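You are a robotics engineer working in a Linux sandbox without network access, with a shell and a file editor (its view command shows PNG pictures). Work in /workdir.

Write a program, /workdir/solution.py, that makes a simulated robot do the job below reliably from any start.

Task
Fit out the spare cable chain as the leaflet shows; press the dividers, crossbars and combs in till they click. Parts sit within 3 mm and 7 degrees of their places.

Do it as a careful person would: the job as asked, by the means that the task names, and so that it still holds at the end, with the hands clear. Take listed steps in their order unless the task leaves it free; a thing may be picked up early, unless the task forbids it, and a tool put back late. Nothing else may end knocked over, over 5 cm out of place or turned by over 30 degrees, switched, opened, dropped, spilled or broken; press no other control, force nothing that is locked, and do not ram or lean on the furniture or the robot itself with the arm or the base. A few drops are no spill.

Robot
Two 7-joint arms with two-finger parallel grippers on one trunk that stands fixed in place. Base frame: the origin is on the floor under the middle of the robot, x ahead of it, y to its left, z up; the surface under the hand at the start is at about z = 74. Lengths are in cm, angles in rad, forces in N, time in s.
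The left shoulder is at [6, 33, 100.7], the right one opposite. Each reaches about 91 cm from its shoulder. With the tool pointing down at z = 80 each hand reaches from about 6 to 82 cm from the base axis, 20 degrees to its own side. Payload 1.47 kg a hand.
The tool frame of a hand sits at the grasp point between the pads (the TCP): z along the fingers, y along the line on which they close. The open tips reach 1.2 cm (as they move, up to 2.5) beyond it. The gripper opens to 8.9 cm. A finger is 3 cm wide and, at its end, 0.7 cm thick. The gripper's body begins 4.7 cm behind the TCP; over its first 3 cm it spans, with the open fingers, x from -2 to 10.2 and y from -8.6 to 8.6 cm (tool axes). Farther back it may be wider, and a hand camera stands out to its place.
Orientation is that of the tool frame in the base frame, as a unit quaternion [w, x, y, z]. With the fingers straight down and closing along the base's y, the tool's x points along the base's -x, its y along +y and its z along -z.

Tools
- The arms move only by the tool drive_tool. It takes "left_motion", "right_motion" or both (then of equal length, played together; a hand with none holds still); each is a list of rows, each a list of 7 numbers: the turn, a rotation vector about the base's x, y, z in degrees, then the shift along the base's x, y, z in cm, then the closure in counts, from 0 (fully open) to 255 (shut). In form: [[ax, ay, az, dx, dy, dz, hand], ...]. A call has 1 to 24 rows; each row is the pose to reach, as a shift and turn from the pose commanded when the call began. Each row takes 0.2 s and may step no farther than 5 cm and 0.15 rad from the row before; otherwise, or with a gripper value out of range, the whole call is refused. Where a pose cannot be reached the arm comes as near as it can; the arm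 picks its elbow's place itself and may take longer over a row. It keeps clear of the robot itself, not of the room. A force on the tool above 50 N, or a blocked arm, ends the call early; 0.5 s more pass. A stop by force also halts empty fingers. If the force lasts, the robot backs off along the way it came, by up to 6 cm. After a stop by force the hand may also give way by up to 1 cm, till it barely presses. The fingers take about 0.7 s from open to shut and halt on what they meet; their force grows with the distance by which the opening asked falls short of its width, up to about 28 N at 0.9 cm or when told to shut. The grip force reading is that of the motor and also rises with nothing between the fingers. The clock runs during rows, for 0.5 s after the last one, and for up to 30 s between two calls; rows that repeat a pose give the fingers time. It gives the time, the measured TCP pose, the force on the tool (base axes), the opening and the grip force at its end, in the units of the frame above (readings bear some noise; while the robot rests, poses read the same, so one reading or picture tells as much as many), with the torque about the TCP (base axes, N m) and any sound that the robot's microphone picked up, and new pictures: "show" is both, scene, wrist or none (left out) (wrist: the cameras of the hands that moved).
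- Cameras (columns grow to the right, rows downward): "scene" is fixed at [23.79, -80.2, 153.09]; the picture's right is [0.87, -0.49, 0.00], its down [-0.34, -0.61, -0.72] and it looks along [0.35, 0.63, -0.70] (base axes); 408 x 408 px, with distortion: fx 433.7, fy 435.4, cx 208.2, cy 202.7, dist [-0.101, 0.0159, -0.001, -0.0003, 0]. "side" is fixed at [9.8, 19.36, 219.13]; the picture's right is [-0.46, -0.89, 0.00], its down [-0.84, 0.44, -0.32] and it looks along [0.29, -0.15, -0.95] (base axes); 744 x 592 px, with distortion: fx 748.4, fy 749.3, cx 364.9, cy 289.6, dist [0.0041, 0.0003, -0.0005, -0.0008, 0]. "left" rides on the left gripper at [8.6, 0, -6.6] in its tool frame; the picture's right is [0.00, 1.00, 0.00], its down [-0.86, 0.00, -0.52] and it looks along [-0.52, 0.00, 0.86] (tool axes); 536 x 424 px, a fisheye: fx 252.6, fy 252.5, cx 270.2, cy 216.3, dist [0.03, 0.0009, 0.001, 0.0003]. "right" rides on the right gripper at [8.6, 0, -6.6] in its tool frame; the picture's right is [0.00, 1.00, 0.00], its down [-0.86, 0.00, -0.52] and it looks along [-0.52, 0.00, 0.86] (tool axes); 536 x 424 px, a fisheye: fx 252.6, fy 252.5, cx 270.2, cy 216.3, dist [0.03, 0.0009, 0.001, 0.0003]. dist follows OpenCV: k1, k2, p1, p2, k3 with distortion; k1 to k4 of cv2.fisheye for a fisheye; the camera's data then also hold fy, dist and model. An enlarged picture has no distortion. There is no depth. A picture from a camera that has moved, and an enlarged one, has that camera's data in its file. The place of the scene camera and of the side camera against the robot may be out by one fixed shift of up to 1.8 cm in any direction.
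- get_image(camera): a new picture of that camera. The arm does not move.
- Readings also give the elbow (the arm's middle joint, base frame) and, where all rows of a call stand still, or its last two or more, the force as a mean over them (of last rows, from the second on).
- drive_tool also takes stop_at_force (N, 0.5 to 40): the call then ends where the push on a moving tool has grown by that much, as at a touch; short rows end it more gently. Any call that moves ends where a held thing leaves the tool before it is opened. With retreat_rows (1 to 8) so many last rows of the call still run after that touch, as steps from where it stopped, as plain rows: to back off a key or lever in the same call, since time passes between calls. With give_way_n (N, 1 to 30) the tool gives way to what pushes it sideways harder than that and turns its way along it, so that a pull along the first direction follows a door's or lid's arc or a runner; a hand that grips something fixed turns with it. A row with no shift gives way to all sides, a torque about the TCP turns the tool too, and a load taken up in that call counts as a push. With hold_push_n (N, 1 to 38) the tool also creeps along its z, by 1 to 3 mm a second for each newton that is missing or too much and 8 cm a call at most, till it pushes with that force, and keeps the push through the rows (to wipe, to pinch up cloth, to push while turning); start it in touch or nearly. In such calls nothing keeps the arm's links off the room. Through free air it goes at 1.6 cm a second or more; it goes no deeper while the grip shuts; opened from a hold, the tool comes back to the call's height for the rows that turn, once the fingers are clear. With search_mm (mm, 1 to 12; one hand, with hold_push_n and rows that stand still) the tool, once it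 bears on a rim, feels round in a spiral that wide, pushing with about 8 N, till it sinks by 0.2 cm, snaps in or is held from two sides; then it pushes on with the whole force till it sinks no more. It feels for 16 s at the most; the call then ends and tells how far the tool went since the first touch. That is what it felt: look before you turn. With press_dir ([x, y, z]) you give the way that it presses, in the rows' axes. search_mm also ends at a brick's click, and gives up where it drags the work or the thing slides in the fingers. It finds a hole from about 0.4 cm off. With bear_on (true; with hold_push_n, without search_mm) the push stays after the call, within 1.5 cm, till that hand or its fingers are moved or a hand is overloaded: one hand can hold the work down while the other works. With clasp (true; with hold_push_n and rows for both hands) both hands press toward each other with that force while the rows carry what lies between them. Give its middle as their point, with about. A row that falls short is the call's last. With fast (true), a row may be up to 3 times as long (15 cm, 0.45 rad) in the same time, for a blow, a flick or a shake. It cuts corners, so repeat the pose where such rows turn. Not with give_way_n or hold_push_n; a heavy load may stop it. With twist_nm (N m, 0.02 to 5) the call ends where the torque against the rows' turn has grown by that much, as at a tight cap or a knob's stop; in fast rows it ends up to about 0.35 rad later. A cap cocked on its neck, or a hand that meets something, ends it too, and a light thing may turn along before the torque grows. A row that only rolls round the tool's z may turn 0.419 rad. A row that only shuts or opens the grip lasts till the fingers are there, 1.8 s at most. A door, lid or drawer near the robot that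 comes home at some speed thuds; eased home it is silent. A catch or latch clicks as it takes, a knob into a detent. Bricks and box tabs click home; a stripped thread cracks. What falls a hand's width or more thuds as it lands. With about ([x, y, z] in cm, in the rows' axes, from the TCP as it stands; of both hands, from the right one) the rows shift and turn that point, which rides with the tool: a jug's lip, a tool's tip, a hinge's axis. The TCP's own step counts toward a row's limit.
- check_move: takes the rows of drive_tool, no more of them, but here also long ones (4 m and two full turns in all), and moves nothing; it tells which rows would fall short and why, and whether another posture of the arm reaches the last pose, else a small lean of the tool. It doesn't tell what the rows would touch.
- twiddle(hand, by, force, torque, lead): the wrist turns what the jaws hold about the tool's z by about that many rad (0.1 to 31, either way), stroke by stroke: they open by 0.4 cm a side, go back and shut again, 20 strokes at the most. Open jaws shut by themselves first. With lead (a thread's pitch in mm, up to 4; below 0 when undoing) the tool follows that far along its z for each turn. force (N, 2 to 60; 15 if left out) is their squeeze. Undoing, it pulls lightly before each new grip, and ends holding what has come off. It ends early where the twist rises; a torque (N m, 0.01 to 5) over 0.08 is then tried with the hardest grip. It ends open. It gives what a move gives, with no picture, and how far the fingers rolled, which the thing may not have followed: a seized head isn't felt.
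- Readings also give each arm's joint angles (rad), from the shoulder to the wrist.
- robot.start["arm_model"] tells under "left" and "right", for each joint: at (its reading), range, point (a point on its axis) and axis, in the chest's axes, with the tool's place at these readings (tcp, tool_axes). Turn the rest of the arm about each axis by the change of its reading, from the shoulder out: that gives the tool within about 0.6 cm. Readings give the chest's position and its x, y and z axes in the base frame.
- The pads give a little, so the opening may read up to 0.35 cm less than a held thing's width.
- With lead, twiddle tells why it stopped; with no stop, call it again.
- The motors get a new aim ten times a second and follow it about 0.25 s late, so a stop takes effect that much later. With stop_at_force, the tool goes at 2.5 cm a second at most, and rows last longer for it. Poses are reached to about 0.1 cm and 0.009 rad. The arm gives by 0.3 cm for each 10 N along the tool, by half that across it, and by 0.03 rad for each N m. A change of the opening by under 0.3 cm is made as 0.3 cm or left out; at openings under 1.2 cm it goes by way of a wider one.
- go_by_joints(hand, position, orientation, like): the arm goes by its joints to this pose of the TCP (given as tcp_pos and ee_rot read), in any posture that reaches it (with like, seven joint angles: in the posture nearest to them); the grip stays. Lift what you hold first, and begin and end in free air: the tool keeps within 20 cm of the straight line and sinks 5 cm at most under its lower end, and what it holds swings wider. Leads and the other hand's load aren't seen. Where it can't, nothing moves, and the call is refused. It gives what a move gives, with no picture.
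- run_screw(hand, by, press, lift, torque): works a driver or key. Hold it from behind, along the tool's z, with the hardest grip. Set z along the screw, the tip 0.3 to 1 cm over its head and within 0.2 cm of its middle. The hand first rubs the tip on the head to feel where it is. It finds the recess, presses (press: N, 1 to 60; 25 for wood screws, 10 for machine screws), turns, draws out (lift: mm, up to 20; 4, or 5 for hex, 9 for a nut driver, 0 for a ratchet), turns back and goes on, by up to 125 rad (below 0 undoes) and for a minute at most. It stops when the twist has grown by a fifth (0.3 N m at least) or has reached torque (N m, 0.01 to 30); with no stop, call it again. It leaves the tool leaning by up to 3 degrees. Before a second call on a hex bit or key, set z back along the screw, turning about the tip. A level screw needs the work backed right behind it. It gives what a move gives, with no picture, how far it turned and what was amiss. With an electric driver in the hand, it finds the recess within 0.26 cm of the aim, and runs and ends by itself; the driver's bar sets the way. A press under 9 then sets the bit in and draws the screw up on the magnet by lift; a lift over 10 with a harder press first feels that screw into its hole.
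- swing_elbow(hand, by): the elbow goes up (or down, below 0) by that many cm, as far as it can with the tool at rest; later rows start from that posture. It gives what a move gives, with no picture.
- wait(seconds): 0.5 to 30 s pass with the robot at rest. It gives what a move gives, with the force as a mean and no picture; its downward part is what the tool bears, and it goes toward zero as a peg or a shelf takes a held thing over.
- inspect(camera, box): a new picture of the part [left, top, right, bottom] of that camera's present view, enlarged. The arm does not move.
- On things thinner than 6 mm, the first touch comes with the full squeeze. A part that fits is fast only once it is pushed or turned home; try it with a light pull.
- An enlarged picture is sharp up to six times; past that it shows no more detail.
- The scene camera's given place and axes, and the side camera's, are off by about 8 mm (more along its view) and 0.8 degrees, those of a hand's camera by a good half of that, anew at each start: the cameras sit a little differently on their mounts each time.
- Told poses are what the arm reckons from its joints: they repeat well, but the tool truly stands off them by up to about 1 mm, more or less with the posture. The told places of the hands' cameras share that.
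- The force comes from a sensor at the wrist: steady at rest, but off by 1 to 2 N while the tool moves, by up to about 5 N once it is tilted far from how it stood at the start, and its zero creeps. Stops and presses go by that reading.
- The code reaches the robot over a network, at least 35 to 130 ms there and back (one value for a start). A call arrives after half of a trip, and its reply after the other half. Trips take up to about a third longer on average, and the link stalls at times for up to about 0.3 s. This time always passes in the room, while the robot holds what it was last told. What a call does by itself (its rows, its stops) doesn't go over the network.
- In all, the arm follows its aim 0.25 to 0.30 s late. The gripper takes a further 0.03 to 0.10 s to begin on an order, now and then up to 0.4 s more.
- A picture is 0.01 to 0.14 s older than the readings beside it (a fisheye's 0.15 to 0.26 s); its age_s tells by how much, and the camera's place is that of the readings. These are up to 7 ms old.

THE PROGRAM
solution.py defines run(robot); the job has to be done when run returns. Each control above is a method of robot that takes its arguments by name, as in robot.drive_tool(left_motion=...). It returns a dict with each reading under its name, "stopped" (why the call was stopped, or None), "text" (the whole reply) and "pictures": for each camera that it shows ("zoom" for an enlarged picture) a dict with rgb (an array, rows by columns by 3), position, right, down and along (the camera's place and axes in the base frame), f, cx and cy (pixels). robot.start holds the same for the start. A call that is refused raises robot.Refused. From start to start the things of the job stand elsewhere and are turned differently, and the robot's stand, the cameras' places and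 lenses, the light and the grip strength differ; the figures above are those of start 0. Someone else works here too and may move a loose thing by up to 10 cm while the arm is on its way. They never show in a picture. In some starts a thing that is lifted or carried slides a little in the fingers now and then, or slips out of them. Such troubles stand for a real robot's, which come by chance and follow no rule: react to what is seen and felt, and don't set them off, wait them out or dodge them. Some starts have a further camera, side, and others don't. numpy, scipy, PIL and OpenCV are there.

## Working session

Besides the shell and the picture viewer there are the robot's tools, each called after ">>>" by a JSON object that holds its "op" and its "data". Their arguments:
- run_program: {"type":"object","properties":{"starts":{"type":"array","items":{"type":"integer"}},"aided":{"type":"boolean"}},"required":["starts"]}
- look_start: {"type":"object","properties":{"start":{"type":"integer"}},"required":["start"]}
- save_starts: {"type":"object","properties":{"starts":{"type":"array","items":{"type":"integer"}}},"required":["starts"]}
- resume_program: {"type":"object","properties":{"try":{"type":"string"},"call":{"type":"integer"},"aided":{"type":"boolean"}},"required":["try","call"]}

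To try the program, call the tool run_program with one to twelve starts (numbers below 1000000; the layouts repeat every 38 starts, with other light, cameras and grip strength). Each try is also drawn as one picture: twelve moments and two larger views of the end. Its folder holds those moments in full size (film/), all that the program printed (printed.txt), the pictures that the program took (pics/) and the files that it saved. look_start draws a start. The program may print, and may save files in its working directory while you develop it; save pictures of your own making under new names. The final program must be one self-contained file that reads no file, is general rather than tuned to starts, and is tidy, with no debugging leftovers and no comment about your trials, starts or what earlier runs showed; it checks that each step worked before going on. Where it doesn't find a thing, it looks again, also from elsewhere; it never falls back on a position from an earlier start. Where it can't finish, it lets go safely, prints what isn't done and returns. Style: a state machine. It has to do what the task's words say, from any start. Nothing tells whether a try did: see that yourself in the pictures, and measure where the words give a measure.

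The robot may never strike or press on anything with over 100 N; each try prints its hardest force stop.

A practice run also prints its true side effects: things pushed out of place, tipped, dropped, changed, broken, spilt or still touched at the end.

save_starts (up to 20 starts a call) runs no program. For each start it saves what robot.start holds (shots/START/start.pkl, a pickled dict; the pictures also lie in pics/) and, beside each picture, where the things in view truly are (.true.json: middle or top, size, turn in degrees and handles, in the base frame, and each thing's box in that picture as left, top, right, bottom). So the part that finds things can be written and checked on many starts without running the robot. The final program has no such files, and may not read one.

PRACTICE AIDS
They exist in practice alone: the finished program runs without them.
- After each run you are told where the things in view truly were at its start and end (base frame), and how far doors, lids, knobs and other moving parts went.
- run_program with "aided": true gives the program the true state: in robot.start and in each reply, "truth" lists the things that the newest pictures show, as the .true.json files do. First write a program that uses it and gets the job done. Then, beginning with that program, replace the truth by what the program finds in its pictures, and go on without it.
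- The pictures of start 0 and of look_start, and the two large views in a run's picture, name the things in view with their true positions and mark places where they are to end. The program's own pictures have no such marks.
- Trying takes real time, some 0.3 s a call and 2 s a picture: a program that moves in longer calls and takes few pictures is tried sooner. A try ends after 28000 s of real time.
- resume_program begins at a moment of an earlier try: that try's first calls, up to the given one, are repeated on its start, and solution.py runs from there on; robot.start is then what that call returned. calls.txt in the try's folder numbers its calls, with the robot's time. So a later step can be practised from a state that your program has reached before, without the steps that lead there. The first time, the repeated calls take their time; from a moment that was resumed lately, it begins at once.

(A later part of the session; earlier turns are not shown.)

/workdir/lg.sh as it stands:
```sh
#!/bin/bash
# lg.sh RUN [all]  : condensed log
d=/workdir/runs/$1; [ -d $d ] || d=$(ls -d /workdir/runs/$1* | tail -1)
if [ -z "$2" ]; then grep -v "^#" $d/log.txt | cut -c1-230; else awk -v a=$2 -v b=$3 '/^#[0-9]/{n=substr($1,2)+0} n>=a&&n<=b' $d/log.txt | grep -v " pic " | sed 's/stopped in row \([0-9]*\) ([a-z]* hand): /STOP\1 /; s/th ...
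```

>>> {"op": "run_program", "data": {"starts": [1031,1032,1033,1034,1035,1036,1037,1038,1039,1040,1041,1042]}}

```text
start 1031: the program ran to its end; ended at 998 s after 782 calls; force stops 0; side effects: none; picture: runs/053_start1031/film.png
truly, at the start (base frame, cm): chain shelf middle [71.8, -34.2, 76.1], turned -90.0 degrees; chain shelf middle [71.8, -40.8, 76.1], turned -90.0 degrees; chain divider middle [49.8, -49.6, 74.4], turned -99.0 degrees; chain divider middle [58.5, -23.7, 75.6], turned 152.0 degrees; chain divider middle [58.6, -54.4, 74.4], turned -99.0 degrees; chain divider middle [78.9, -49.7, 74.4], turned 36.0 degrees; chain crossbar middle [54.0, 32.0, 74.7], turned 129.0 degrees; chain crossbar middle [52.1, 17.2, 74.7], turned 128.0 degrees; chain crossbar middle [41.6, 3.2, 74.7], turned 21.0 degrees; chain crossbar middle [72.9, 22.2, 74.7], turned -34.0 degrees; chain crossbar middle [74.8, 35.1, 74.7], turned 67.0 degrees; tie comb middle [84.4, 24.7, 74.6], turned -40.0 degrees; tie comb middle [52.0, -24.7, 74.8], turned -160.0 degrees; divider holder middle [65.0, -37.5, 74.9], turned -90.0 degrees
truly, at the end (base frame, cm): chain shelf middle [61.5, -11.2, 77.4], turned -90.0 degrees; chain shelf middle [61.5, 1.2, 77.4], turned -90.0 degrees; chain divider middle [63.3, -11.2, 76.8], turned 90.0 degrees; chain divider middle [63.3, 1.2, 76.8], turned 90.0 degrees; chain divider middle [59.7, 1.2, 76.8], turned -90.0 degrees; chain divider middle [59.7, -11.2, 76.8], turned 90.0 degrees; chain crossbar middle [61.5, 7.4, 79.1], turned 90.0 degrees; chain crossbar middle [61.5, -11.2, 79.1], turned 90.0 degrees; chain crossbar middle [61.5, -17.4, 79.1], turned -90.0 degrees; chain crossbar middle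 [61.5, 1.2, 79.1], turned -90.0 degrees; chain crossbar middle [61.5, -5.0, 79.1], turned 90.0 degrees; tie comb middle [61.5, -23.7, 76.5], turned 90.0 degrees; tie comb middle [61.5, 13.7, 76.5], turned 90.0 degrees; divider holder middle [65.0, -37.5, 74.9], turned -90.0 degrees
pick: the fingers met something on their way to the comb

start 1032: the program ran to its end; ended at 977 s after 771 calls; force stops 0; side effects: none; picture: runs/053_start1032/film.png
truly, at the start (base frame, cm): chain shelf middle [66.8, -29.2, 76.1], turned -90.0 degrees; chain shelf middle [66.8, -35.8, 76.1], turned -90.0 degrees; chain divider middle [78.1, -32.2, 74.4], turned -32.0 degrees; chain divider middle [35.8, -34.7, 74.4], turned -140.0 degrees; chain divider middle [45.1, -12.9, 74.4], turned -3.0 degrees; chain divider middle [65.5, -19.3, 74.4], turned 3.0 degrees; chain crossbar middle [53.6, 28.4, 74.7], turned 23.0 degrees; chain crossbar middle [40.6, 18.0, 74.7], turned -103.0 degrees; chain crossbar middle [72.2, 21.8, 74.7], turned 17.0 degrees; chain crossbar middle [63.6, 32.7, 74.7], turned -162.0 degrees; chain crossbar middle [29.4, 29.2, 74.7], turned 2.0 degrees; tie comb middle [40.2, 1.7, 74.6], turned 1.0 degrees; tie comb middle [52.3, -23.0, 74.6], turned -63.0 degrees; divider holder middle [60.0, -32.5, 74.9], turned -90.0 degrees
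truly, at the end (base frame, cm): chain shelf middle [56.6, 6.2, 77.4], turned -90.0 degrees; chain shelf middle [56.5, -6.2, 77.4], turned 90.0 degrees; chain divider middle [58.3, -6.2, 76.8], turned 90.0 degrees; chain divider middle [58.3, 6.2, 76.8], turned 90.0 degrees; chain divider middle [54.7, 6.2, 76.8], turned -90.0 degrees; chain divider middle [54.7, -6.2, 76.8], turned 90.0 degrees; chain crossbar middle [56.5, 6.2, 79.1], turned 90.0 degrees; chain crossbar middle [56.5, 0.0, 79.1], turned -90.0 degrees; chain crossbar middle [56.5, -12.4, 79.1], turned 90.0 degrees; chain crossbar middle [56.5, 12.4, 79.1], turned -90.0 degrees; chain crossbar middle [56.5, -6.2, 79.1], turned 90.0 degrees; tie comb middle [56.5, 18.7, 76.5], turned -90.0 degrees; tie comb middle [56.5, -18.7, 76.5], turned -90.0 degrees; divider holder middle [60.0, -32.6, 74.9], turned -90.0 degrees

start 1033: the program ran to its end; ended at 1106 s after 836 calls; force stops 0; side effects: none; picture: runs/053_start1033/film.png
truly, at the start (base frame, cm): chain shelf middle [71.1, -13.2, 76.1], turned -88.0 degrees; chain shelf middle [71.3, -19.8, 76.1], turned -88.0 degrees; chain divider middle [53.1, -19.1, 75.4], turned 156.0 degrees; chain divider middle [76.7, -12.1, 75.0], turned 66.0 degrees; chain divider middle [32.8, -17.9, 74.4], turned -137.0 degrees; chain divider middle [69.3, -8.0, 75.0], turned 165.0 degrees; chain crossbar middle [37.3, 40.2, 74.7], turned 152.0 degrees; chain crossbar middle [42.9, 25.8, 74.7], turned -58.0 degrees; chain crossbar middle [78.6, 43.8, 74.7], turned -6.0 degrees; chain crossbar middle [61.1, 57.9, 74.7], turned -126.0 degrees; chain crossbar middle [71.5, 39.5, 74.7], turned -158.0 degrees; tie comb middle [47.9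, 52.5, 74.6], turned 48.0 degrees; tie comb middle [40.4, 10.4, 74.6], turned -15.0 degrees; divider holder middle [64.4, -16.7, 74.9], turned -88.0 degrees; comb holder middle [71.0, 15.0, 74.8], turned -90.0 degrees
truly, at the end (base frame, cm): chain shelf middle [56.6, 8.8, 77.4], turned -90.0 degrees; chain shelf middle [56.6, 21.2, 77.4], turned 90.0 degrees; chain divider middle [54.7, 21.2, 76.8], turned 90.0 degrees; chain divider middle [54.7, 8.8, 76.8], turned -90.0 degrees; chain divider middle [58.3, 21.2, 76.8], turned -90.0 degrees; chain divider middle [58.3, 8.8, 76.8], turned -90.0 degrees; chain crossbar middle [56.5, 2.6, 79.1], turned 90.0 degrees; chain crossbar middle [56.5, 21.2, 79.1], turned -90.0 degrees; chain crossbar middle [56.5, 8.8, 79.1], turned -90.0 degrees; chain crossbar middle [56.5, 15.0, 79.1], turned -90.0 degrees; chain crossbar middle [56.5, 27.4, 79.1], turned -90.0 degrees; tie comb middle [56.5, 33.7, 76.5], turned -90.0 degrees; tie comb middle [56.5, -3.7, 76.5], turned 90.0 degrees; divider holder middle [64.4, -16.7, 74.9], turned -88.0 degrees

start 1034: the program ran to its end; ended at 1055 s after 809 calls; force stops 0; side effects: none; picture: runs/053_start1034/film.png
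truly, at the start (base frame, cm): chain shelf middle [66.3, -20.7, 76.1], turned -90.0 degrees; chain shelf middle [66.3, -27.3, 76.1], turned -90.0 degrees; chain divider middle [77.7, -6.3, 74.4], turned 14.0 degrees; chain divider middle [55.9, -11.8, 75.5], turned -108.0 degrees; chain divider middle [42.3, -24.5, 74.4], turned -111.0 degrees; chain divider middle [35.9, -10.5, 74.4], turned -81.0 degrees; chain crossbar middle [36.8, 14.4, 74.7], turned -137.0 degrees; chain crossbar middle [82.5, 43.7, 74.7], turned 113.0 degrees; chain crossbar middle [60.7, 38.8, 74.7], turned -136.0 degrees; chain crossbar middle [63.9, 51.3, 74.7], turned 59.0 degrees; chain crossbar middle [43.8, 44.7, 74.7], turned -31.0 degrees; tie comb middle [69.9, 26.7, 74.6], turned -152.0 degrees; tie comb middle [65.3, -2.6, 74.8], turned 0.0 degrees; divider holder middle [59.5, -24.0, 74.9], turned -90.0 degrees
truly, at the end (base frame, cm): chain shelf middle [56.5, -1.2, 77.4], turned -91.0 degrees; chain shelf middle [56.6, 11.2, 77.4], turned 90.0 degrees; chain divider middle [54.7, -1.2, 76.8], turned -90.0 degrees; chain divider middle [58.3, 11.2, 76.8], turned -90.0 degrees; chain divider middle [54.7, 11.2, 76.8], turned 90.0 degrees; chain divider middle [58.3, -1.2, 76.8], turned -90.0 degrees; chain crossbar middle [56.5, -1.2, 79.1], turned -90.0 degrees; chain crossbar middle [56.5, 17.4, 79.1], turned 90.0 degrees; chain crossbar middle [56.5, 5.0, 79.1], turned -90.0 degrees; chain crossbar middle [56.5, -7.4, 79.1], turned 90.0 degrees; chain crossbar middle [56.5, 11.2, 79.1], turned -90.0 degrees; tie comb middle [56.5, -13.7, 76.5], turned -90.0 degrees; tie comb middle [56.5, 23.7, 76.5], turned -90.0 degrees; divider holder middle [59.5, -24.1, 74.9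], turned -90.0 degrees

start 1035: the program ran to its end; ended at 1128 s after 824 calls; force stops 0; side effects: none; picture: runs/053_start1035/film.png
truly, at the start (base frame, cm): chain shelf middle [72.6, -39.1, 76.1], turned -95.0 degrees; chain shelf middle [72.1, -45.7, 76.1], turned -95.0 degrees; chain divider middle [66.1, -7.2, 74.5], turned 40.0 degrees; chain divider middle [56.1, -25.3, 75.6], turned 154.0 degrees; chain divider middle [77.3, -22.4, 74.4], turned -11.0 degrees; chain divider middle [55.9, -54.1, 74.4], turned 137.0 degrees; chain crossbar middle [52.9, 20.2, 74.7], turned 13.0 degrees; chain crossbar middle [45.6, 25.1, 74.7], turned -159.0 degrees; chain crossbar middle [71.3, 12.7, 74.7], turned 175.0 degrees; chain crossbar middle [79.7, 23.8, 74.7], turned 32.0 degrees; chain crossbar middle [63.8, 27.0, 74.7], turned -53.0 degrees; tie comb middle [67.4, -27.6, 74.8], turned 0.0 degrees; tie comb middle [56.6, -1.4, 75.8], turned 66.0 degrees; comb holder middle [71.0, -10.0, 74.8], turned -90.0 degrees; divider holder middle [65.6, -41.9, 74.9], turned -95.0 degrees
truly, at the end (base frame, cm): chain shelf middle [56.6, -3.8, 77.4], turned -90.0 degrees; chain shelf middle [56.6, -16.2, 77.4], turned -90.0 degrees; chain divider middle [54.7, -16.2, 76.8], turned 90.0 degrees; chain divider middle [58.3, -3.8, 76.8], turned 90.0 degrees; chain divider middle [58.3, -16.2, 76.8], turned 90.0 degrees; chain divider middle [54.7, -3.8, 76.8], turned -90.0 degrees; chain crossbar middle [56.5, -3.8, 79.1], turned 90.0 degrees; chain crossbar middle [56.5, -22.4, 79.1], turned 90.0 degrees; chain crossbar middle [56.5, -10.0, 79.1], turned -90.0 degrees; chain crossbar middle [56.5, -16.2, 79.1], turned 90.0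 degrees; chain crossbar middle [56.5, 2.4, 79.1], turned -90.0 degrees; tie comb middle [56.5, 8.7, 76.5], turned -90.0 degrees; tie comb middle [56.5, -28.7, 76.5], turned -90.0 degrees; divider holder middle [65.6, -41.9, 74.9], turned -95.0 degrees

start 1036: the program ran to its end; ended at 1067 s after 818 calls; force stops 0; side effects: none; picture: runs/053_start1036/film.png
truly, at the start (base frame, cm): chain shelf middle [62.1, -30.4, 76.1], turned -96.0 degrees; chain shelf middle [61.5, -37.0, 76.1], turned -96.0 degrees; chain divider middle [59.3, 0.9, 75.4], turned -19.0 degrees; chain divider middle [64.6, -9.0, 74.6], turned -88.0 degrees; chain divider middle [64.8, -16.4, 74.6], turned -106.0 degrees; chain divider middle [51.1, -46.5, 74.4], turned 170.0 degrees; chain crossbar middle [32.0, 31.8, 74.7], turned -125.0 degrees; chain crossbar middle [53.3, 34.7, 74.7], turned -28.0 degrees; chain crossbar middle [61.7, 35.5, 74.7], turned 4.0 degrees; chain crossbar middle [53.6, 23.0, 74.7], turned 102.0 degrees; chain crossbar middle [72.9, 24.9, 74.7], turned 140.0 degrees; tie comb middle [73.4, -16.5, 74.6], turned -88.0 degrees; tie comb middle [65.5, 6.9, 74.9], turned 0.0 degrees; divider holder middle [55.1, -33.0, 74.9], turned -96.0 degrees; comb holder middle [71.0, 0.0, 74.8], turned -90.0 degrees
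truly, at the end (base frame, cm): chain shelf middle [56.6, -6.2, 77.4], turned 90.0 degrees; chain shelf middle [56.5, 6.2, 77.4], turned -89.0 degrees; chain divider middle [58.3, 6.2, 76.8], turned -90.0 degrees; chain divider middle [54.7, -6.2, 76.8], turned 90.0 degrees; chain divider middle [58.3, -6.2, 76.8], turned -90.0 degrees; chain divider middle [54.7, 6.2, 76.8], turned 90.0 degrees; chain crossbar middle [56.5, 0.0, 79.1], turned -90.0 degrees; chain crossbar middle [56.5, -12.4, 79.1], turned -90.0 degrees; chain crossbar middle [56.5, -6.2, 79.1], turned -90.0 degrees; chain crossbar middle [56.5, 6.2, 79.1], turned 90.0 degrees; chain crossbar middle [56.5, 12.4, 79.1], turned 90.0 degrees; tie comb middle [56.5, 18.7, 76.5], turned 90.0 degrees; tie comb middle [56.5, -18.7, 76.5], turned -90.0 degrees; divider holder middle [55.1, -33.0, 74.9], turned -96.0 degrees
carry: the left arm finds no free way
align: the left hand has lost what it held

start 1037: the program ran to its end; ended at 1229 s after 940 calls; force stops 0; side effects: none; picture: runs/053_start1037/film.png
truly, at the start (base frame, cm): chain shelf middle [64.0, -19.1, 76.1], turned -91.0 degrees; chain shelf middle [63.9, -25.7, 76.1], turned -91.0 degrees; chain divider middle [41.4, -4.9, 74.4], turned -110.0 degrees; chain divider middle [79.4, -7.1, 74.4], turned 177.0 degrees; chain divider middle [72.6, -2.9, 74.4], turned 155.0 degrees; chain divider middle [69.2, -24.8, 74.9], turned -69.0 degrees; chain crossbar middle [49.7, 41.4, 74.7], turned 86.0 degrees; chain crossbar middle [72.3, 32.7, 74.7], turned 97.0 degrees; chain crossbar middle [50.9, 47.0, 74.7], turned 86.0 degrees; chain crossbar middle [70.6, 49.1, 74.7], turned -91.0 degrees; chain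 crossbar middle [67.6, 41.1, 74.7], turned 110.0 degrees; tie comb middle [75.1, 57.0, 74.6], turned -50.0 degrees; tie comb middle [39.6, 16.5, 74.6], turned -26.0 degrees; divider holder middle [57.1, -22.3, 74.9], turned -91.0 degrees; comb holder middle [71.0, 15.0, 74.8], turned -90.0 degrees
truly, at the end (base frame, cm): chain shelf middle [56.5, 8.8, 77.4], turned -90.0 degrees; chain shelf middle [56.5, 21.2, 77.4], turned 90.0 degrees; chain divider middle [58.3, 21.2, 76.8], turned 90.0 degrees; chain divider middle [54.7, 21.2, 76.8], turned 90.0 degrees; chain divider middle [58.3, 8.8, 76.8], turned 90.0 degrees; chain divider middle [54.7, 8.8, 76.8], turned 90.0 degrees; chain crossbar middle [56.5, 2.6, 79.1], turned 90.0 degrees; chain crossbar middle [56.5, 8.8, 79.1], turned 90.0 degrees; chain crossbar middle [56.5, 27.4, 79.1], turned 90.0 degrees; chain crossbar middle [56.5, 21.2, 79.1], turned -90.0 degrees; chain crossbar middle [56.5, 15.0, 79.1], turned 90.0 degrees; tie comb middle [56.5, 33.7, 76.5], turned -90.0 degrees; tie comb middle [56.5, -3.7, 76.5], turned 90.0 degrees; divider holder middle [57.1, -22.3, 74.9], turned -91.0 degrees
push: the divider does not click
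pick: the left hand has lost what it held

start 1038: the program ran to its end; ended at 1019 s after 756 calls; force stops 0; side effects: none; picture: runs/053_start1038/film.png
truly, at the start (base frame, cm): chain shelf middle [64.7, -25.9, 76.1], turned -88.0 degrees; chain shelf middle [64.9, -32.5, 76.1], turned -88.0 degrees; chain divider middle [53.1, -3.0, 74.6], turned 148.0 degrees; chain divider middle [52.7, -16.7, 74.6], turned -98.0 degrees; chain divider middle [62.0, -37.3, 75.0], turned 0.0 degrees; chain divider middle [61.8, -14.1, 75.6], turned 90.0 degrees; chain crossbar middle [47.0, 17.7, 74.7], turned 37.0 degrees; chain crossbar middle [55.6, 45.2, 74.7], turned -125.0 degrees; chain crossbar middle [74.7, 47.0, 74.7], turned -174.0 degrees; chain crossbar middle [86.2, 33.8, 74.7], turned 103.0 degrees; chain crossbar middle [61.0, 32.4, 74.7], turned -108.0 degrees; tie comb middle [73.8, -21.7, 74.6], turned -160.0 degrees; tie comb middle [71.1, 18.5, 74.8], turned -13.0 degrees; comb holder middle [76.0, 5.0, 74.8], turned -90.0 degrees; divider holder middle [58.0, -29.4, 74.9], turned -88.0 degrees
truly, at the end (base frame, cm): chain shelf middle [61.6, -1.2, 77.4], turned -90.0 degrees; chain shelf middle [61.5, 11.2, 77.4], turned -90.0 degrees; chain divider middle [59.7, -1.2, 76.8], turned 90.0 degrees; chain divider middle [63.3, -1.2, 76.8], turned -90.0 degrees; chain divider middle [59.7, 11.2, 76.8], turned -90.0 degrees; chain divider middle [63.3, 11.2, 76.8], turned -90.0 degrees; chain crossbar middle [61.5, 5.0, 79.1], turned 90.0 degrees; chain crossbar middle [61.5, -7.4, 79.1], turned -90.0 degrees; chain crossbar middle [61.5, 17.4, 79.1], turned 90.0 degrees; chain crossbar middle [61.5, 11.2, 79.1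], turned 90.0 degrees; chain crossbar middle [61.5, -1.2, 79.1], turned -90.0 degrees; tie comb middle [61.5, 23.7, 76.5], turned 90.0 degrees; tie comb middle [61.5, -13.7, 76.5], turned 90.0 degrees; divider holder middle [58.0, -29.4, 74.9], turned -88.0 degrees

start 1039: the program ran to its end; ended at 1002 s after 772 calls; force stops 0; side effects: none; picture: runs/053_start1039/film.png
truly, at the start (base frame, cm): chain shelf middle [69.3, -28.0, 76.1], turned -95.0 degrees; chain shelf middle [68.7, -34.6, 76.1], turned -95.0 degrees; chain divider middle [44.0, 4.2, 74.4], turned -150.0 degrees; chain divider middle [30.6, -17.1, 74.4], turned -103.0 degrees; chain divider middle [77.3, -5.5, 74.4], turned -3.0 degrees; chain divider middle [59.9, -48.2, 74.4], turned 62.0 degrees; chain crossbar middle [34.1, 25.8, 74.7], turned 72.0 degrees; chain crossbar middle [45.8, 31.1, 74.7], turned 179.0 degrees; chain crossbar middle [58.1, 41.7, 74.7], turned 57.0 degrees; chain crossbar middle [77.7, 25.0, 74.7], turned 96.0 degrees; chain crossbar middle [62.4, 25.7, 74.7], turned -83.0 degrees; tie comb middle [72.9, 15.6, 74.6], turned -87.0 degrees; tie comb middle [70.6, -16.9, 74.6], turned 67.0 degrees; comb holder middle [71.0, 0.0, 74.8], turned -90.0 degrees
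truly, at the end (base frame, cm): chain shelf middle [56.6, 6.2, 77.4], turned 90.0 degrees; chain shelf middle [56.6, -6.2, 77.4], turned 90.0 degrees; chain divider middle [54.7, 6.2, 76.8], turned 90.0 degrees; chain divider middle [58.3, -6.2, 76.8], turned 90.0 degrees; chain divider middle [54.7, -6.2, 76.8], turned 90.0 degrees; chain divider middle [58.3, 6.2, 76.8], turned -90.0 degrees; chain crossbar middle [56.5, 6.2, 79.1], turned 90.0 degrees; chain crossbar middle [56.5, -12.4, 79.1], turned 90.0 degrees; chain crossbar middle [56.5, 0.0, 79.1], turned 90.0 degrees; chain crossbar middle [56.5, -6.2, 79.1], turned 90.0 degrees; chain crossbar middle [56.5, 12.4, 79.1], turned -90.0 degrees; tie comb middle [56.5, -18.7, 76.5], turned -90.0 degrees; tie comb middle [56.5, 18.7, 76.5], turned -90.0 degrees; divider holder middle [62.2, -30.7, 74.9], turned -95.0 degrees

start 1040: the program ran to its end; ended at 1110 s after 834 calls; force stops 0; side effects: none; picture: runs/053_start1040/film.png
truly, at the start (base frame, cm): chain shelf middle [70.2, -20.5, 76.1], turned -104.0 degrees; chain shelf middle [68.6, -26.9, 76.1], turned -104.0 degrees; chain divider middle [65.6, 5.4, 74.6], turned -172.0 degrees; chain divider middle [32.4, -6.2, 74.4], turned -122.0 degrees; chain divider middle [38.9, -22.1, 74.4], turned 65.0 degrees; chain divider middle [43.0, 1.6, 74.4], turned -31.0 degrees; chain crossbar middle [38.4, 36.2, 74.7], turned 18.0 degrees; chain crossbar middle [54.7, 46.2, 74.7], turned -22.0 degrees; chain crossbar middle [40.3, 47.4, 74.7], turned -84.0 degrees; chain crossbar middle [65.8, 27.0, 74.7], turned 0.0 degrees; chain crossbar middle [70.6, 58.1, 74.7], turned -142.0 degrees; tie comb middle [69.8,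 40.4, 74.6], turned 53.0 degrees; tie comb middle [57.6, 33.9, 75.8], turned -40.0 degrees; divider holder middle [62.8, -22.1, 74.9], turned -104.0 degrees
truly, at the end (base frame, cm): chain shelf middle [56.6, 8.8, 77.4], turned -90.0 degrees; chain shelf middle [56.6, 21.2, 77.4], turned -90.0 degrees; chain divider middle [54.7, 8.8, 76.8], turned -90.0 degrees; chain divider middle [58.3, 8.8, 76.8], turned -90.0 degrees; chain divider middle [58.3, 21.2, 76.8], turned 90.0 degrees; chain divider middle [54.7, 21.2, 76.8], turned 90.0 degrees; chain crossbar middle [56.5, 2.6, 79.1], turned 90.0 degrees; chain crossbar middle [56.5, 15.0, 79.1], turned -90.0 degrees; chain crossbar middle [56.5, 8.8, 79.1], turned -90.0 degrees; chain crossbar middle [56.5, 21.2, 79.1], turned -90.0 degrees; chain crossbar middle [56.5, 27.4, 79.1], turned -90.0 degrees; tie comb middle [56.5, -3.7, 76.5], turned 90.0 degrees; tie comb middle [56.5, 33.7, 76.5], turned -90.0 degrees; divider holder middle [62.8, -22.1, 74.9], turned -104.0 degrees

start 1041: the program ran to its end; ended at 1190 s after 887 calls; force stops 0; side effects: none; picture: runs/053_start1041/film.png
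truly, at the start (base frame, cm): chain shelf middle [63.0, -37.7, 76.1], turned -79.0 degrees; chain shelf middle [64.2, -44.2, 76.1], turned -79.0 degrees; chain divider middle [43.2, -14.8, 74.4], turned -130.0 degrees; chain divider middle [80.1, -41.0, 74.4], turned -108.0 degrees; chain divider middle [60.9, -2.8, 75.6], turned 161.0 degrees; chain divider middle [62.7, -11.2, 75.6], turned -157.0 degrees; chain crossbar middle [58.0, 26.3, 74.7], turned -38.0 degrees; chain crossbar middle [84.3, 21.1, 74.7], turned 176.0 degrees; chain crossbar middle [71.3, 27.4, 74.7], turned -152.0 degrees; chain crossbar middle [38.8, 25.8, 74.7], turned -18.0 degrees; chain crossbar middle [61.4, 40.5, 74.7], turned 125.0 degrees; tie comb middle [41.9, 4.1, 74.6], turned -53.0 degrees; tie comb middle [75.8, -24.6, 74.6], turned 101.0 degrees; divider holder middle [56.9, -42.2, 74.9], turned -79.0 degrees
truly, at the end (base frame, cm): chain shelf middle [61.6, 1.2, 77.4], turned 90.0 degrees; chain shelf middle [61.6, -11.2, 77.4], turned -90.0 degrees; chain divider middle [59.7, -11.2, 76.8], turned -90.0 degrees; chain divider middle [59.7, 1.2, 76.8], turned 90.0 degrees; chain divider middle [63.3, -11.2, 76.8], turned 90.0 degrees; chain divider middle [63.3, 1.2, 76.8], turned 90.0 degrees; chain crossbar middle [61.5, 1.2, 79.1], turned -90.0 degrees; chain crossbar middle [61.5, -11.2, 79.1], turned -90.0 degrees; chain crossbar middle [61.5, -17.4, 79.1], turned -90.0 degrees; chain crossbar middle [61.5, -5.0, 79.1], turned 90.0 degrees; chain crossbar middle [61.5, 7.4, 79.1], turned 90.0 degrees; tie comb middle [61.5, 13.7, 76.5], turned 90.0 degrees; tie comb middle [61.5, -23.7, 76.5], turned -90.0 degrees; divider holder middle [56.9, -42.2, 74.9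], turned -79.0 degrees
pick: the jaws shut to 0.0 cm on the crossbar, not to 2.2
pick: the right hand has lost what it held

start 1042: the program ran to its end; ended at 1049 s after 797 calls; force stops 0; side effects: none; picture: runs/053_start1042/film.png
truly, at the start (base frame, cm): chain shelf middle [66.8, -14.2, 76.1], turned -90.0 degrees; chain shelf middle [66.8, -20.8, 76.1], turned -90.0 degrees; chain divider middle [56.3, 15.8, 75.6], turned 148.0 degrees; chain divider middle [72.7, -30.6, 74.4], turned -30.0 degrees; chain divider middle [76.1, -4.4, 74.4], turned 148.0 degrees; chain divider middle [69.4, -9.5, 75.0], turned 72.0 degrees; chain crossbar middle [37.7, 50.4, 74.7], turned -40.0 degrees; chain crossbar middle [55.8, 46.8, 74.7], turned -148.0 degrees; chain crossbar middle [34.7, 22.7, 74.7], turned 144.0 degrees; chain crossbar middle [43.2, 18.9, 74.7], turned 1.0 degrees; chain crossbar middle [69.1, 48.7, 74.7], turned 56.0 degrees; tie comb middle [69.2, 33.1, 74.6], turned -54.0 degrees; tie comb middle [79.7, -19.8, 74.6], turned -148.0 degrees; divider holder middle [60.0, -17.5, 74.9], turned -90.0 degrees; comb holder middle [71.0, 15.0, 74.8], turned -90.0 degrees
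truly, at the end (base frame, cm): chain shelf middle [56.6, 21.2, 77.4], turned -90.0 degrees; chain shelf middle [56.5, 8.8, 77.4], turned -90.0 degrees; chain divider middle [58.3, 21.2, 76.8], turned 90.0 degrees; chain divider middle [58.3, 8.8, 76.8], turned 90.0 degrees; chain divider middle [54.7, 21.2, 76.8], turned -90.0 degrees; chain divider middle [54.7, 8.8, 76.8], turned 90.0 degrees; chain crossbar middle [56.5, 15.0, 79.1], turned -90.0 degrees; chain crossbar middle [56.5, 21.2, 79.1], turned -90.0 degrees; chain crossbar middle [56.5, 2.6, 79.1], turned 90.0 degrees; chain crossbar middle [56.5, 27.4, 79.1], turned 90.0 degrees; chain crossbar middle [56.5, 8.8, 79.1], turned 90.0 degrees; tie comb middle [56.5, -3.7, 76.5], turned 90.0 degrees; tie comb middle [56.5, 33.7, 76.5], turned -90.0 degrees; divider holder middle [60.0, -17.5, 74.9], turned -90.0 degrees
pick: the jaws shut to 0.0 cm on the crossbar, not to 2.2
```

```bash
cd /workdir; for d in runs/053_*; do echo -n "$(basename $d) $(tail -1 $d/log.txt) pops $(grep -c 'heard.*pop' $d/log.txt) thuds $(grep -c 'heard.*thud' $d/log.txt); "; done; echo; ctx(){ n=$(./lg.sh $1 | grep -n "$2" | head -1 | cut -d: -f1); ./lg.sh $1 | sed -n "$((n-$3)),$((n+$4))p" | cut -c1-160; }; ctx 053_start1036 "no free way" 7 10; echo; ctx 053_start1037 "does not click" 16 22
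```

```text
053_start1031 END cpu 101 calls 781 pics 163 clicks 12 pops 1 thuds 0; 053_start1032 END cpu 121 calls 770 pics 163 clicks 11 pops 0 thuds 0; 053_start1033 END cpu 158 calls 836 pics 172 clicks 11 pops 0 thuds 0; 053_start1034 END cpu 129 calls 809 pics 168 clicks 11 pops 0 thuds 0; 053_start1035 END cpu 144 calls 823 pics 171 clicks 11 pops 0 thuds 0; 053_start1036 END cpu 108 calls 810 pics 168 clicks 11 pops 0 thuds 0; 053_start1037 END cpu 135 calls 938 pics 183 clicks 11 pops 0 thuds 0; 053_start1038 END cpu 125 calls 755 pics 160 clicks 11 pops 0 thuds 0; 053_start1039 END cpu 132 calls 771 pics 163 clicks 11 pops 0 thuds 0; 053_start1040 END cpu 153 calls 833 pics 171 clicks 11 pops 0 thuds 0; 053_start1041 END cpu 166 calls 887 pics 181 clicks 11 pops 0 thuds 0; 053_start1042 END cpu 114 calls 796 pics 165 clicks 11 pops 0 thuds 0; 
== measure comb call 651 cpu 93 setbacks 0
    see 0.90 n206 d[-0.01  0.    0.07] r[ 0.   0.  -0.6] hold [-3.88  0.02  1.18]  (0.1s)
== hand_over comb call 653 cpu 94 setbacks 0
    see 0.90 n208 d[-0.05  0.01  0.12] r[-0.   0.1 -0.6] hold [-3.92  0.03  1.23]  (0.6s)
== measure comb call 671 cpu 95 setbacks 0
    see 0.90 n198 d[-0.02  0.02  0.11] r[-0.   0.2 -0.1] hold [-0.02  0.02  2.52]  (0.4s)
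== carry comb call 673 cpu 95 setbacks 0
!! carry: the left arm finds no free way
== recover comb call 678 cpu 95 setbacks 1
== measure comb call 679 cpu 95 setbacks 1
    see 0.92 n194 d[ 0.1 -0.   0.4] r[0.1 1.1 0.1] hold [ 0.1 -0.   2.8]  (0.4s)
== carry comb call 681 cpu 96 setbacks 1
== align comb call 684 cpu 96 setbacks 1
!! align: the left hand has lost what it held
== recover comb call 685 cpu 96 setbacks 2
== locate comb call 688 cpu 96 setbacks 2
    refit_chain True 0.62 n651 moved [-0.03  0.   -0.  ] now [56.47  0.03 73.97] r[0.1 0.  0. ] (0.1s)
    relocate True 0.00 d[-0.48 -0.79 -0.01] r[   0.1    0.2 -170.3] at [56.01 17.95 77.08] tilt 0  (1.8s)

== hand_over divider call 172 cpu 63 setbacks 0.5
    see 0.73 n210 d[ 0.01 -0.05  0.11] r[ 0.  -0.  -0.1] hold [-0.63 -0.    3.22]  (0.8s)
== measure divider call 187 cpu 64 setbacks 0.5
    see 0.62 n103 d[ 0.05 -0.    0.07] r[ 0.  -6.2  0.1] hold [ 0.05 -0.    2.79]  (0.6s)
== carry divider call 189 cpu 65 setbacks 0.5
== align divider call 191 cpu 65 setbacks 0.5
    refit_chain True 0.90 n340 moved [-0.02 -0.01  0.01] now [56.51 15.04 74.  ] r[-0.1  0.   0.1] (0.1s)
    see 0.64 n105 d[0.01 0.01 0.02] r[ 0.3  0.2 -0.1] hold [0.06 0.01 2.81]  (0.6s)
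    refit_chain True 0.86 n333 moved [-0.    0.01  0.01] now [56.5  15.05 74.  ] r[-0.1  0.   0.1] (0.1s)
== insert divider call 198 cpu 66 setbacks 0.5
== press divider call 204 cpu 66 setbacks 0.5
== let_go divider call 225 cpu 66 setbacks 0.5
== check divider call 228 cpu 66 setbacks 0.5
    verify 0.78 n240 d[ 0.02  0.05 -0.  ] r[ 0.2 -0.2 -0.5]  (0.0s)
== push divider call 230 cpu 66 setbacks 0.5
    verify 0.77 n239 d[0.01 0.07 0.  ] r[ 0.1  0.  -0.4]  (0.1s)
!! push: the divider does not click
== recover divider call 249 cpu 66 setbacks 1.5
== locate divider call 249 cpu 66 setbacks 1.5
    refit_chain True 0.85 n657 moved [-0.05 -0.02 -0.01] now [56.46 15.03 74.  ] r[-0.2  0.   0.1] (0.2s)
    relocate True 0.00 d[ 0.01 -0.03  0.18] r[  0.3   0.3 179.8] at [54.7  21.23 76.92] tilt 0  (0.8s)
== decide divider call 256 cpu 67 setbacks 1.5
    pick left set pinch1 cost 0.8 gap 1.3 tilt 0 bite 2.58 (3.8s)
== pick divider call 256 cpu 71 setbacks 1.5
    verify 0.76 n238 d[ 0.01  0.02 -0.  ] r[-0.  -0.1 -0.2]  (0.0s)
== measure divider call 266 cpu 71 setbacks 1.5
    see 0.63 n61 d[-0.    0.07 -0.  ] r[ 0.  -0.1 -0.3] hold [-0.03  0.01  1.95]  (0.4s)
== carry divider call 268 cpu 72 setbacks 1.5
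== align divider call 269 cpu 72 setbacks 1.5
    refit_chain True 0.85 n340 moved [ 0.04  0.02 -0.  ] now [56.5  15.06 73.99] r[-0.1  0.   0.1] (0.1s)
    see 0.68 n63 d[ 0.04  0.07 -0.02] r[ 0.   0.5 -0.3] hold [0.01 0.01 1.93]  (0.4s)
    refit_chain True 0.85 n332 moved [-0.01 -0.01 -0.  ] now [56.49 15.05 73.99] r[-0.1  0.   0.1] (0.1s)
== insert divider call 276 cpu 72 setbacks 1.5
== press divider call 278 cpu 72 setbacks 1.5
== let_go divider call 284 cpu 72 setbacks 1.5
== check divider call 287 cpu 72 setbacks 1.5
    verify 0.77 n235 d[0.03 0.01 0.06] r[-0.1 -0.1 -0.3]  (0.0s)
== choose divider call 289 cpu 72 setbacks 0
== locate divider call 289 cpu 72 setbacks 0
```

```bash
cd /workdir && ./lg.sh 053_start1037 202 249 | grep "^#" | cut -c1-150; ./lg.sh 053_start1036 673 686 | cut -c1-250; grep -B12 -A3 "heard.*pop" runs/053_start1031/log.txt | cut -c1-170
```

```text
#202 281 drive l 1  [54.69, 21.64, 79.94] F [2.2, -1.0, 6.7] w 0.4 25.9 
#203 282 drive l 1  [54.69, 21.64, 79.94] F [2.3, -1.2, 6.5] w 0.4 25.7 
#204 295 drive l 1 {'hold_push_n': 8, 'search_mm': 5, 'press_dir': [0, 0, -1]} [54.91, 21.74, 79.65] F [-1.1, -0.7, 1.5] w 0.4 25.7 STOP1 it sank and 
#205 296 drive l 1  [54.91, 21.75, 79.63] F [0.4, -0.8, 6.0] w 0.4 25.6 
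#206 297 drive l 1  [54.88, 21.72, 79.58] F [2.2, -1.5, 8.6] w 0.4 26.1 
#207 298 drive l 1  [54.84, 21.71, 79.57] F [4.4, -0.2, 11.5] w 0.4 25.7 
#208 298 drive l 1  [54.83, 21.71, 79.59] F [3.5, -1.4, 18.1] w 0.4 25.9 
#209 299 drive l 1  [54.81, 21.7, 79.58] F [5.0, -2.5, 21.6] w 0.45 25.9 
#210 300 drive l 1  [54.8, 21.69, 79.58] F [5.1, -1.4, 24.6] w 0.45 25.9 
#211 301 drive l 1  [54.81, 21.67, 79.57] F [4.2, -0.4, 30.2] w 0.45 25.8 
#212 302 drive l 1  [54.87, 21.66, 79.62] F [-0.9, -0.7, 2.6] w 0.4 25.9 
#213 319 drive l 1 {'hold_push_n': 8, 'search_mm': 5, 'press_dir': [0, 0, -1]} [54.82, 21.61, 79.57] F [1.7, 3.7, 7.6] w 0.4 26.1  the left tool went 
#214 320 drive l 1  [54.85, 21.63, 79.58] F [-2.8, 1.3, 6.4] w 0.4 25.6 
#215 320 drive l 1  [54.87, 21.63, 79.6] F [-1.7, 1.0, 3.8] w 0.4 25.6 
#216 321 drive l 1  [54.93, 21.63, 79.63] F [-2.7, 0.9, 2.8] w 0.4 26.3 
#217 322 drive l 1  [54.93, 21.64, 79.64] F [-2.5, -0.5, 1.7] w 0.4 26.1 
#218 323 drive l 1  [54.84, 21.65, 79.62] F [1.6, -0.4, 3.5] w 0.4 26.4 
#219 324 drive l 1  [54.82, 21.64, 79.55] F [3.1, -0.8, 7.7] w 0.4 25.9 
#220 324 drive l 1  [54.81, 21.65, 79.53] F [4.2, -0.9, 12.3] w 0.4 25.8 
#221 325 drive l 1  [54.78, 21.66, 79.53] F [6.4, -2.2, 15.3] w 0.45 26.3 
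#222 326 drive l 1  [54.78, 21.65, 79.52] F [4.9, -1.2, 21.3] w 0.45 25.7 
#223 327 drive l 1  [54.79, 21.65, 79.52] F [5.9, -1.9, 23.7] w 0.45 26.3 
#224 328 drive l 1  [54.77, 21.65, 79.52] F [6.0, -0.7, 28.1] w 0.45 25.7 
#225 329 drive l 1  [54.8, 21.66, 79.65] F [-0.8, 0.4, 3.0] w 0.4 26.3 
#226 330 drive l 2  [54.78, 21.68, 79.53] F [-0.1, -0.3, 0.5] w 1.09 0.1 
#227 331 drive l 3  [54.84, 21.9, 82.11] F [0.3, 0.0, 0.6] w 1.09 0.1 
#228 332 drive l 2  [54.83, 21.9, 87.1] F [-0.3, -0.2, 0.2] w 1.09 0.2 
#231 334 drive l 1  [54.83, 21.87, 88.87] F [-0.1, -0.2, 0.4] w 1.09 0.2 
#232 335 drive l 1  [54.94, 21.89, 89.1] F [-0.1, -0.3, 0.5] w 1.09 0.1 
#233 336 go_by l 0  [54.66, 21.27, 90.36] F [-0.4, -0.3, 0.4] w 1.09 0.1 
#234 337 drive l 2  [54.66, 21.23, 90.39] F [-0.4, -0.3, 0.4] w 0.0 22.6 
#235 338 drive l 1  [54.66, 21.23, 90.39] F [-0.4, -0.3, 0.3] w 0.0 22.2 
#238 340 drive l 2  [54.74, 21.31, 84.46] F [-0.1, -0.1, 0.8] w 0.0 22.7 
#239 341 drive l 1  [54.7, 21.3, 82.15] F [-0.6, 0.2, 0.3] w 0.0 22.7 
#240 344 drive l 10 {sf: 5} [54.78, 21.31, 81.54] F [-0.6, 0.0, 0.9] w 0.0 22.3 STOP10 force
#241 345 drive l 1  [54.61, 21.31, 81.55] F [0.9, 0.1, 4.7] w 0.0 21.8 
#242 346 drive l 1  [54.53, 21.33, 81.5] F [1.2, -0.5, 10.6] w 0.0 21.9 
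#243 346 drive l 1  [54.38, 21.34, 81.47] F [0.9, -1.1, 13.1] w 0.0 22.7 
#244 347 drive l 1  [54.29, 21.31, 81.43] F [2.5, -0.3, 18.4] w 0.0 22.1 
#245 348 drive l 1  [54.23, 21.34, 81.42] F [3.0, -0.7, 22.3] w 0.0 21.8 
#246 349 drive l 1  [54.18, 21.34, 81.41] F [2.7, -1.4, 26.8] w 0.0 22.0 
#247 350 drive l 1  [54.33, 21.33, 81.62] F [2.2, -0.1, 2.6] w 0.0 22.0 
#248 351 drive l 1  [54.38, 21.36, 81.64] F [0.5, -0.6, 1.3] w 0.0 21.9 
#249 352 drive l 3  [54.33, 21.36, 89.16] F [-0.6, 0.1, 0.2] w 0.0 22.7 
    see 0.90 n198 d[-0.02  0.02  0.11] r[-0.   0.2 -0.1] hold [-0.02  0.02  2.52]  (0.4s)
== carry comb call 673 cpu 95 setbacks 0
#674 880 go_by l 0  [53.09, 12.97, 92.09] F [0.4, 0.1, 0.5] w 1.2 28.4 
#- go_by_joints REFUSED go_by_joints was refused: it found no way there; nothing moved
#675 882 go_by l 0  [50.85, 11.17, 92.4] F [0.6, 0.7, 0.4] w 1.2 27.8 
#- go_by_joints REFUSED go_by_joints was refused: it found no way there; nothing moved
#676 883 go_by l 0  [51.53, 7.3, 94.11] F [0.2, 0.9, 0.3] w 1.2 27.2 
#- go_by_joints REFUSED go_by_joints was refused: it found no way there; nothing moved
#677 884 go_by l 0  [55.8, 16.77, 93.4] F [0.9, 0.3, -0.2] w 1.2 28.1 
#- go_by_joints REFUSED go_by_joints was refused: it found no way there; nothing moved
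#678 886 go_by l 0  [52.94, 7.32, 95.05] F [0.5, 0.9, 0.3] w 1.2 27.2 
#- go_by_joints REFUSED go_by_joints was refused: it found no way there; nothing moved
!! carry: the left arm finds no free way
== recover comb call 678 cpu 95 setbacks 1
#679 888 drive l 2  [52.91, 7.17, 95.05] F [0.5, 0.9, 0.4] w 1.2 27.6 
== measure comb call 679 cpu 95 setbacks 1
    see 0.92 n194 d[ 0.1 -0.   0.4] r[0.1 1.1 0.1] hold [ 0.1 -0.   2.8]  (0.4s)
== carry comb call 681 cpu 96 setbacks 1
#- go_by_joints REFUSED go_by_joints was refused: it found no way there; nothing moved
#682 891 go_by l 0  [53.88, 10.69, 93.74] F [-0.1, 0.0, -0.4] w 1.2 27.4 
#- go_by_joints REFUSED go_by_joints was refused: it found no way there; nothing moved
#683 893 go_by l 0  [56.35, 9.96, 93.26] F [-0.3, 0.2, -0.3] w 1.2 28.0 
#684 895 go_by l 0  [57.15, 18.84, 88.93] F [-0.4, 0.2, 0.0] w 1.2 1.2 
== align comb call 684 cpu 96 setbacks 1
#685 896 drive l 1  [57.2, 18.72, 87.43] F [-0.4, -0.4, 0.5] w 0.0 22.5 STOP1 the held thing left the tool
!! align: the left hand has lost what it held
== recover comb call 685 cpu 96 setbacks 2
#686 897 drive l 2  [57.16, 18.74, 87.38] F [-0.5, -0.1, 0.0] w 0.0 22.4 
== insert crossbar call 581 cpu 85 setbacks 0
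#582 742 drive l 1  [61.5, 1.31, 82.52] F [-0.6, 0.0, -0.4] w 2.2 25.6 
#583 743 drive l 1  [61.48, 1.08, 82.69] F [-1.3, -0.5, 0.0] w 2.2 26.1 
#584 745 drive l 11 {'stop_at_force': 5} [61.52, 1.2, 82.22] F [-1.2, 0.2, 1.6] w 2.2 25.5 stopped in row 8 (left hand): the force on the tool changed by as much as was a
#585 746 drive l 1  [61.28, 1.24, 81.92] F [1.3, -3.0, 1.9] w 2.2 26.1 
#586 747 drive l 1  [61.29, 1.27, 81.67] F [2.6, -2.4, 1.9] w 2.2 25.8 
== press crossbar call 586 cpu 85 setbacks 0
#587 748 drive l 1  [61.29, 1.27, 81.66] F [1.2, -1.6, 4.8] w 2.2 26.1 
#588 748 drive l 1  [61.29, 1.28, 81.65] F [3.5, -3.8, 9.2] w 2.2 25.9 
#589 749 drive l 1  [61.29, 1.27, 81.64] F [4.6, -4.2, 13.7] w 2.2 25.2 
#590 750 drive l 1  [61.29, 1.26, 81.64] F [3.6, -2.2, 19.0] w 2.2 26.1 
#591 751 drive l 1  [61.31, 1.27, 81.58] F [3.5, -3.2, 23.3] w 2.2 25.9 
#592 752 drive l 1  [61.31, 1.23, 81.51] F [3.8, -4.0, 25.1] w 2.2 26.2  heard: snap, pop
#593 753 drive l 1  [61.31, 1.23, 81.51] F [-0.2, 2.5, 2.4] w 2.2 25.9 
#594 754 drive l 1  [61.3, 1.23, 81.51] F [-2.0, 1.2, 1.4] w 2.2 26.2 
#595 755 drive l 1  [61.3, 1.23, 81.51] F [-2.5, -1.6, -1.0] w 2.2 26.1 
```

```bash
cd /workdir && ./lg.sh 053_start1031 592 640 | grep -v "^#.*go_by\|^#.*drive . [0-9]*  .*F \[-*0\.[0-9], -*0\.[0-9], -*0\.[0-9]\]" | cut -c1-150; grep -l "snap, pop\|pop, snap" runs/*/log.txt
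```

```text
#592 752 drive l 1  [61.31, 1.23, 81.51] F [3.8, -4.0, 25.1] w 2.2 26.2  heard: snap, pop
#593 753 drive l 1  [61.31, 1.23, 81.51] F [-0.2, 2.5, 2.4] w 2.2 25.9 
#594 754 drive l 1  [61.3, 1.23, 81.51] F [-2.0, 1.2, 1.4] w 2.2 26.2 
#595 755 drive l 1  [61.3, 1.23, 81.51] F [-2.5, -1.6, -1.0] w 2.2 26.1 
#596 756 drive l 1  [61.31, 1.23, 81.51] F [-1.7, -1.8, -0.3] w 2.2 25.5 
== let_go crossbar call 596 cpu 85 setbacks 0
== check crossbar call 599 cpu 85 setbacks 0
    verify 0.92 n190 d[-0.01 -0.    0.08] r[-0.  -0.6  0.2]  (0.1s)
== choose crossbar call 601 cpu 86 setbacks 0
== locate crossbar call 601 cpu 86 setbacks 0
    refit_chain True 0.76 n361 moved [ 0.02 -0.02  0.01] now [61.5  -5.02 74.03] r[-0.1  0.   0.1] (0.1s)
    relocate True 0.00 d[0.04 0.05 0.02] r[0.  0.  0.1] at [52.08 17.17 74.7 ] tilt 0  (0.3s)
== decide crossbar call 609 cpu 86 setbacks 0
    pick right set pinch0 cost 1.3 gap 1.3 tilt 0 bite 0.78 (1.1s)
== pick crossbar call 609 cpu 87 setbacks 0
    verify 0.91 n190 d[ 0.04  0.   -0.01] r[ 0.3 -0.2 -0.3]  (0.1s)
#617 785 drive r 11 {sf: 5} [52.14, 17.16, 77.0] F [0.1, -0.2, 0.8] w 3.56 0.0 
#619 789 drive r 9 {sf: 12} [52.11, 17.15, 81.01] F [-0.3, 0.1, 0.3] w 2.2 25.3 
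== measure crossbar call 620 cpu 87 setbacks 0
    see 0.89 n153 d[-0.02  0.    0.  ] r[ 0. -0. -0.] hold [-0.03 -0.01  2.32]  (0.1s)
== carry crossbar call 622 cpu 88 setbacks 0
== align crossbar call 623 cpu 88 setbacks 0
    refit_chain True 0.80 n295 moved [-0.01  0.07 -0.03] now [61.5  -4.95 73.99] r[-0.2 -0.   0. ] (0.1s)
    see 0.86 n150 d[-0.01  0.01 -0.  ] r[ 0.2 -0.   0.1] hold [-0.02 -0.    2.31]  (0.4s)
    refit_chain True 0.76 n294 moved [-0.02 -0.    0.  ] now [61.48 -4.96 74.  ] r[-0.2 -0.   0. ] (0.1s)
== insert crossbar call 630 cpu 88 setbacks 0
#632 802 drive r 11 {sf: 5} [61.53, -11.16, 81.51] F [-0.4, 0.1, 1.4] w 2.2 26.2 STOP11 force
== press crossbar call 632 cpu 88 setbacks 0
#633 802 drive r 1  [61.5, -11.16, 81.5] F [1.9, 0.8, 5.4] w 2.2 25.9 
#634 803 drive r 1  [61.5, -11.17, 81.49] F [5.3, 1.8, 8.3] w 2.2 25.6 
#635 804 drive r 1  [61.49, -11.19, 81.49] F [4.5, 1.8, 14.8] w 2.2 25.7 
#636 805 drive r 1  [61.5, -11.19, 81.38] F [5.6, 3.0, 16.1] w 2.2 26.1  heard: snap
== let_go crossbar call 637 cpu 88 setbacks 0
== check crossbar call 640 cpu 88 setbacks 0
runs/053_start1031/log.txt
```

```bash
cd /workdir && grep "heard" runs/053_start1031/log.txt | sed 's/F \[.*heard/heard/' | cut -c1-100; grep -n "heard\|clicks\|pops" src/f_arm.py
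```

```text
#124 162 drive l 1  [63.26, 1.51, 80.21] heard: snap
#186 249 drive l 1  [59.69, 1.35, 79.53] heard: snap
#249 332 drive l 1  [59.65, -10.72, 80.09] heard: snap
#306 410 drive l 1  [63.29, -10.72, 79.91] heard: snap
#461 606 drive l 1  [61.41, 7.44, 81.12] heard: snap
#503 653 drive r 1  [61.52, -17.41, 81.04] heard: snap
#546 702 drive l 1  [61.47, -4.95, 81.1] heard: snap
#592 752 drive l 1  [61.31, 1.23, 81.51] heard: snap, pop
#597 758 drive l 2  [61.3, 1.32, 81.46] heard: snap
#636 805 drive r 1  [61.5, -11.19, 81.38] heard: snap
#714 908 drive r 1  [61.5, -23.69, 78.19] heard: snap
#772 987 drive l 1  [61.84, 13.74, 78.67] heard: snap
92:    """The line to the robot, with its latest readings and the clicks and pops heard so far."""
96:        self.clicks, self.pops, self.settled = 0, 0, True
105:        heard = " ".join(line for line in reply["text"].splitlines() if line.startswith("heard"))
106:        self.clicks += heard.count("snap") + heard.count("click")
107:        self.pops += heard.count("pop")
```

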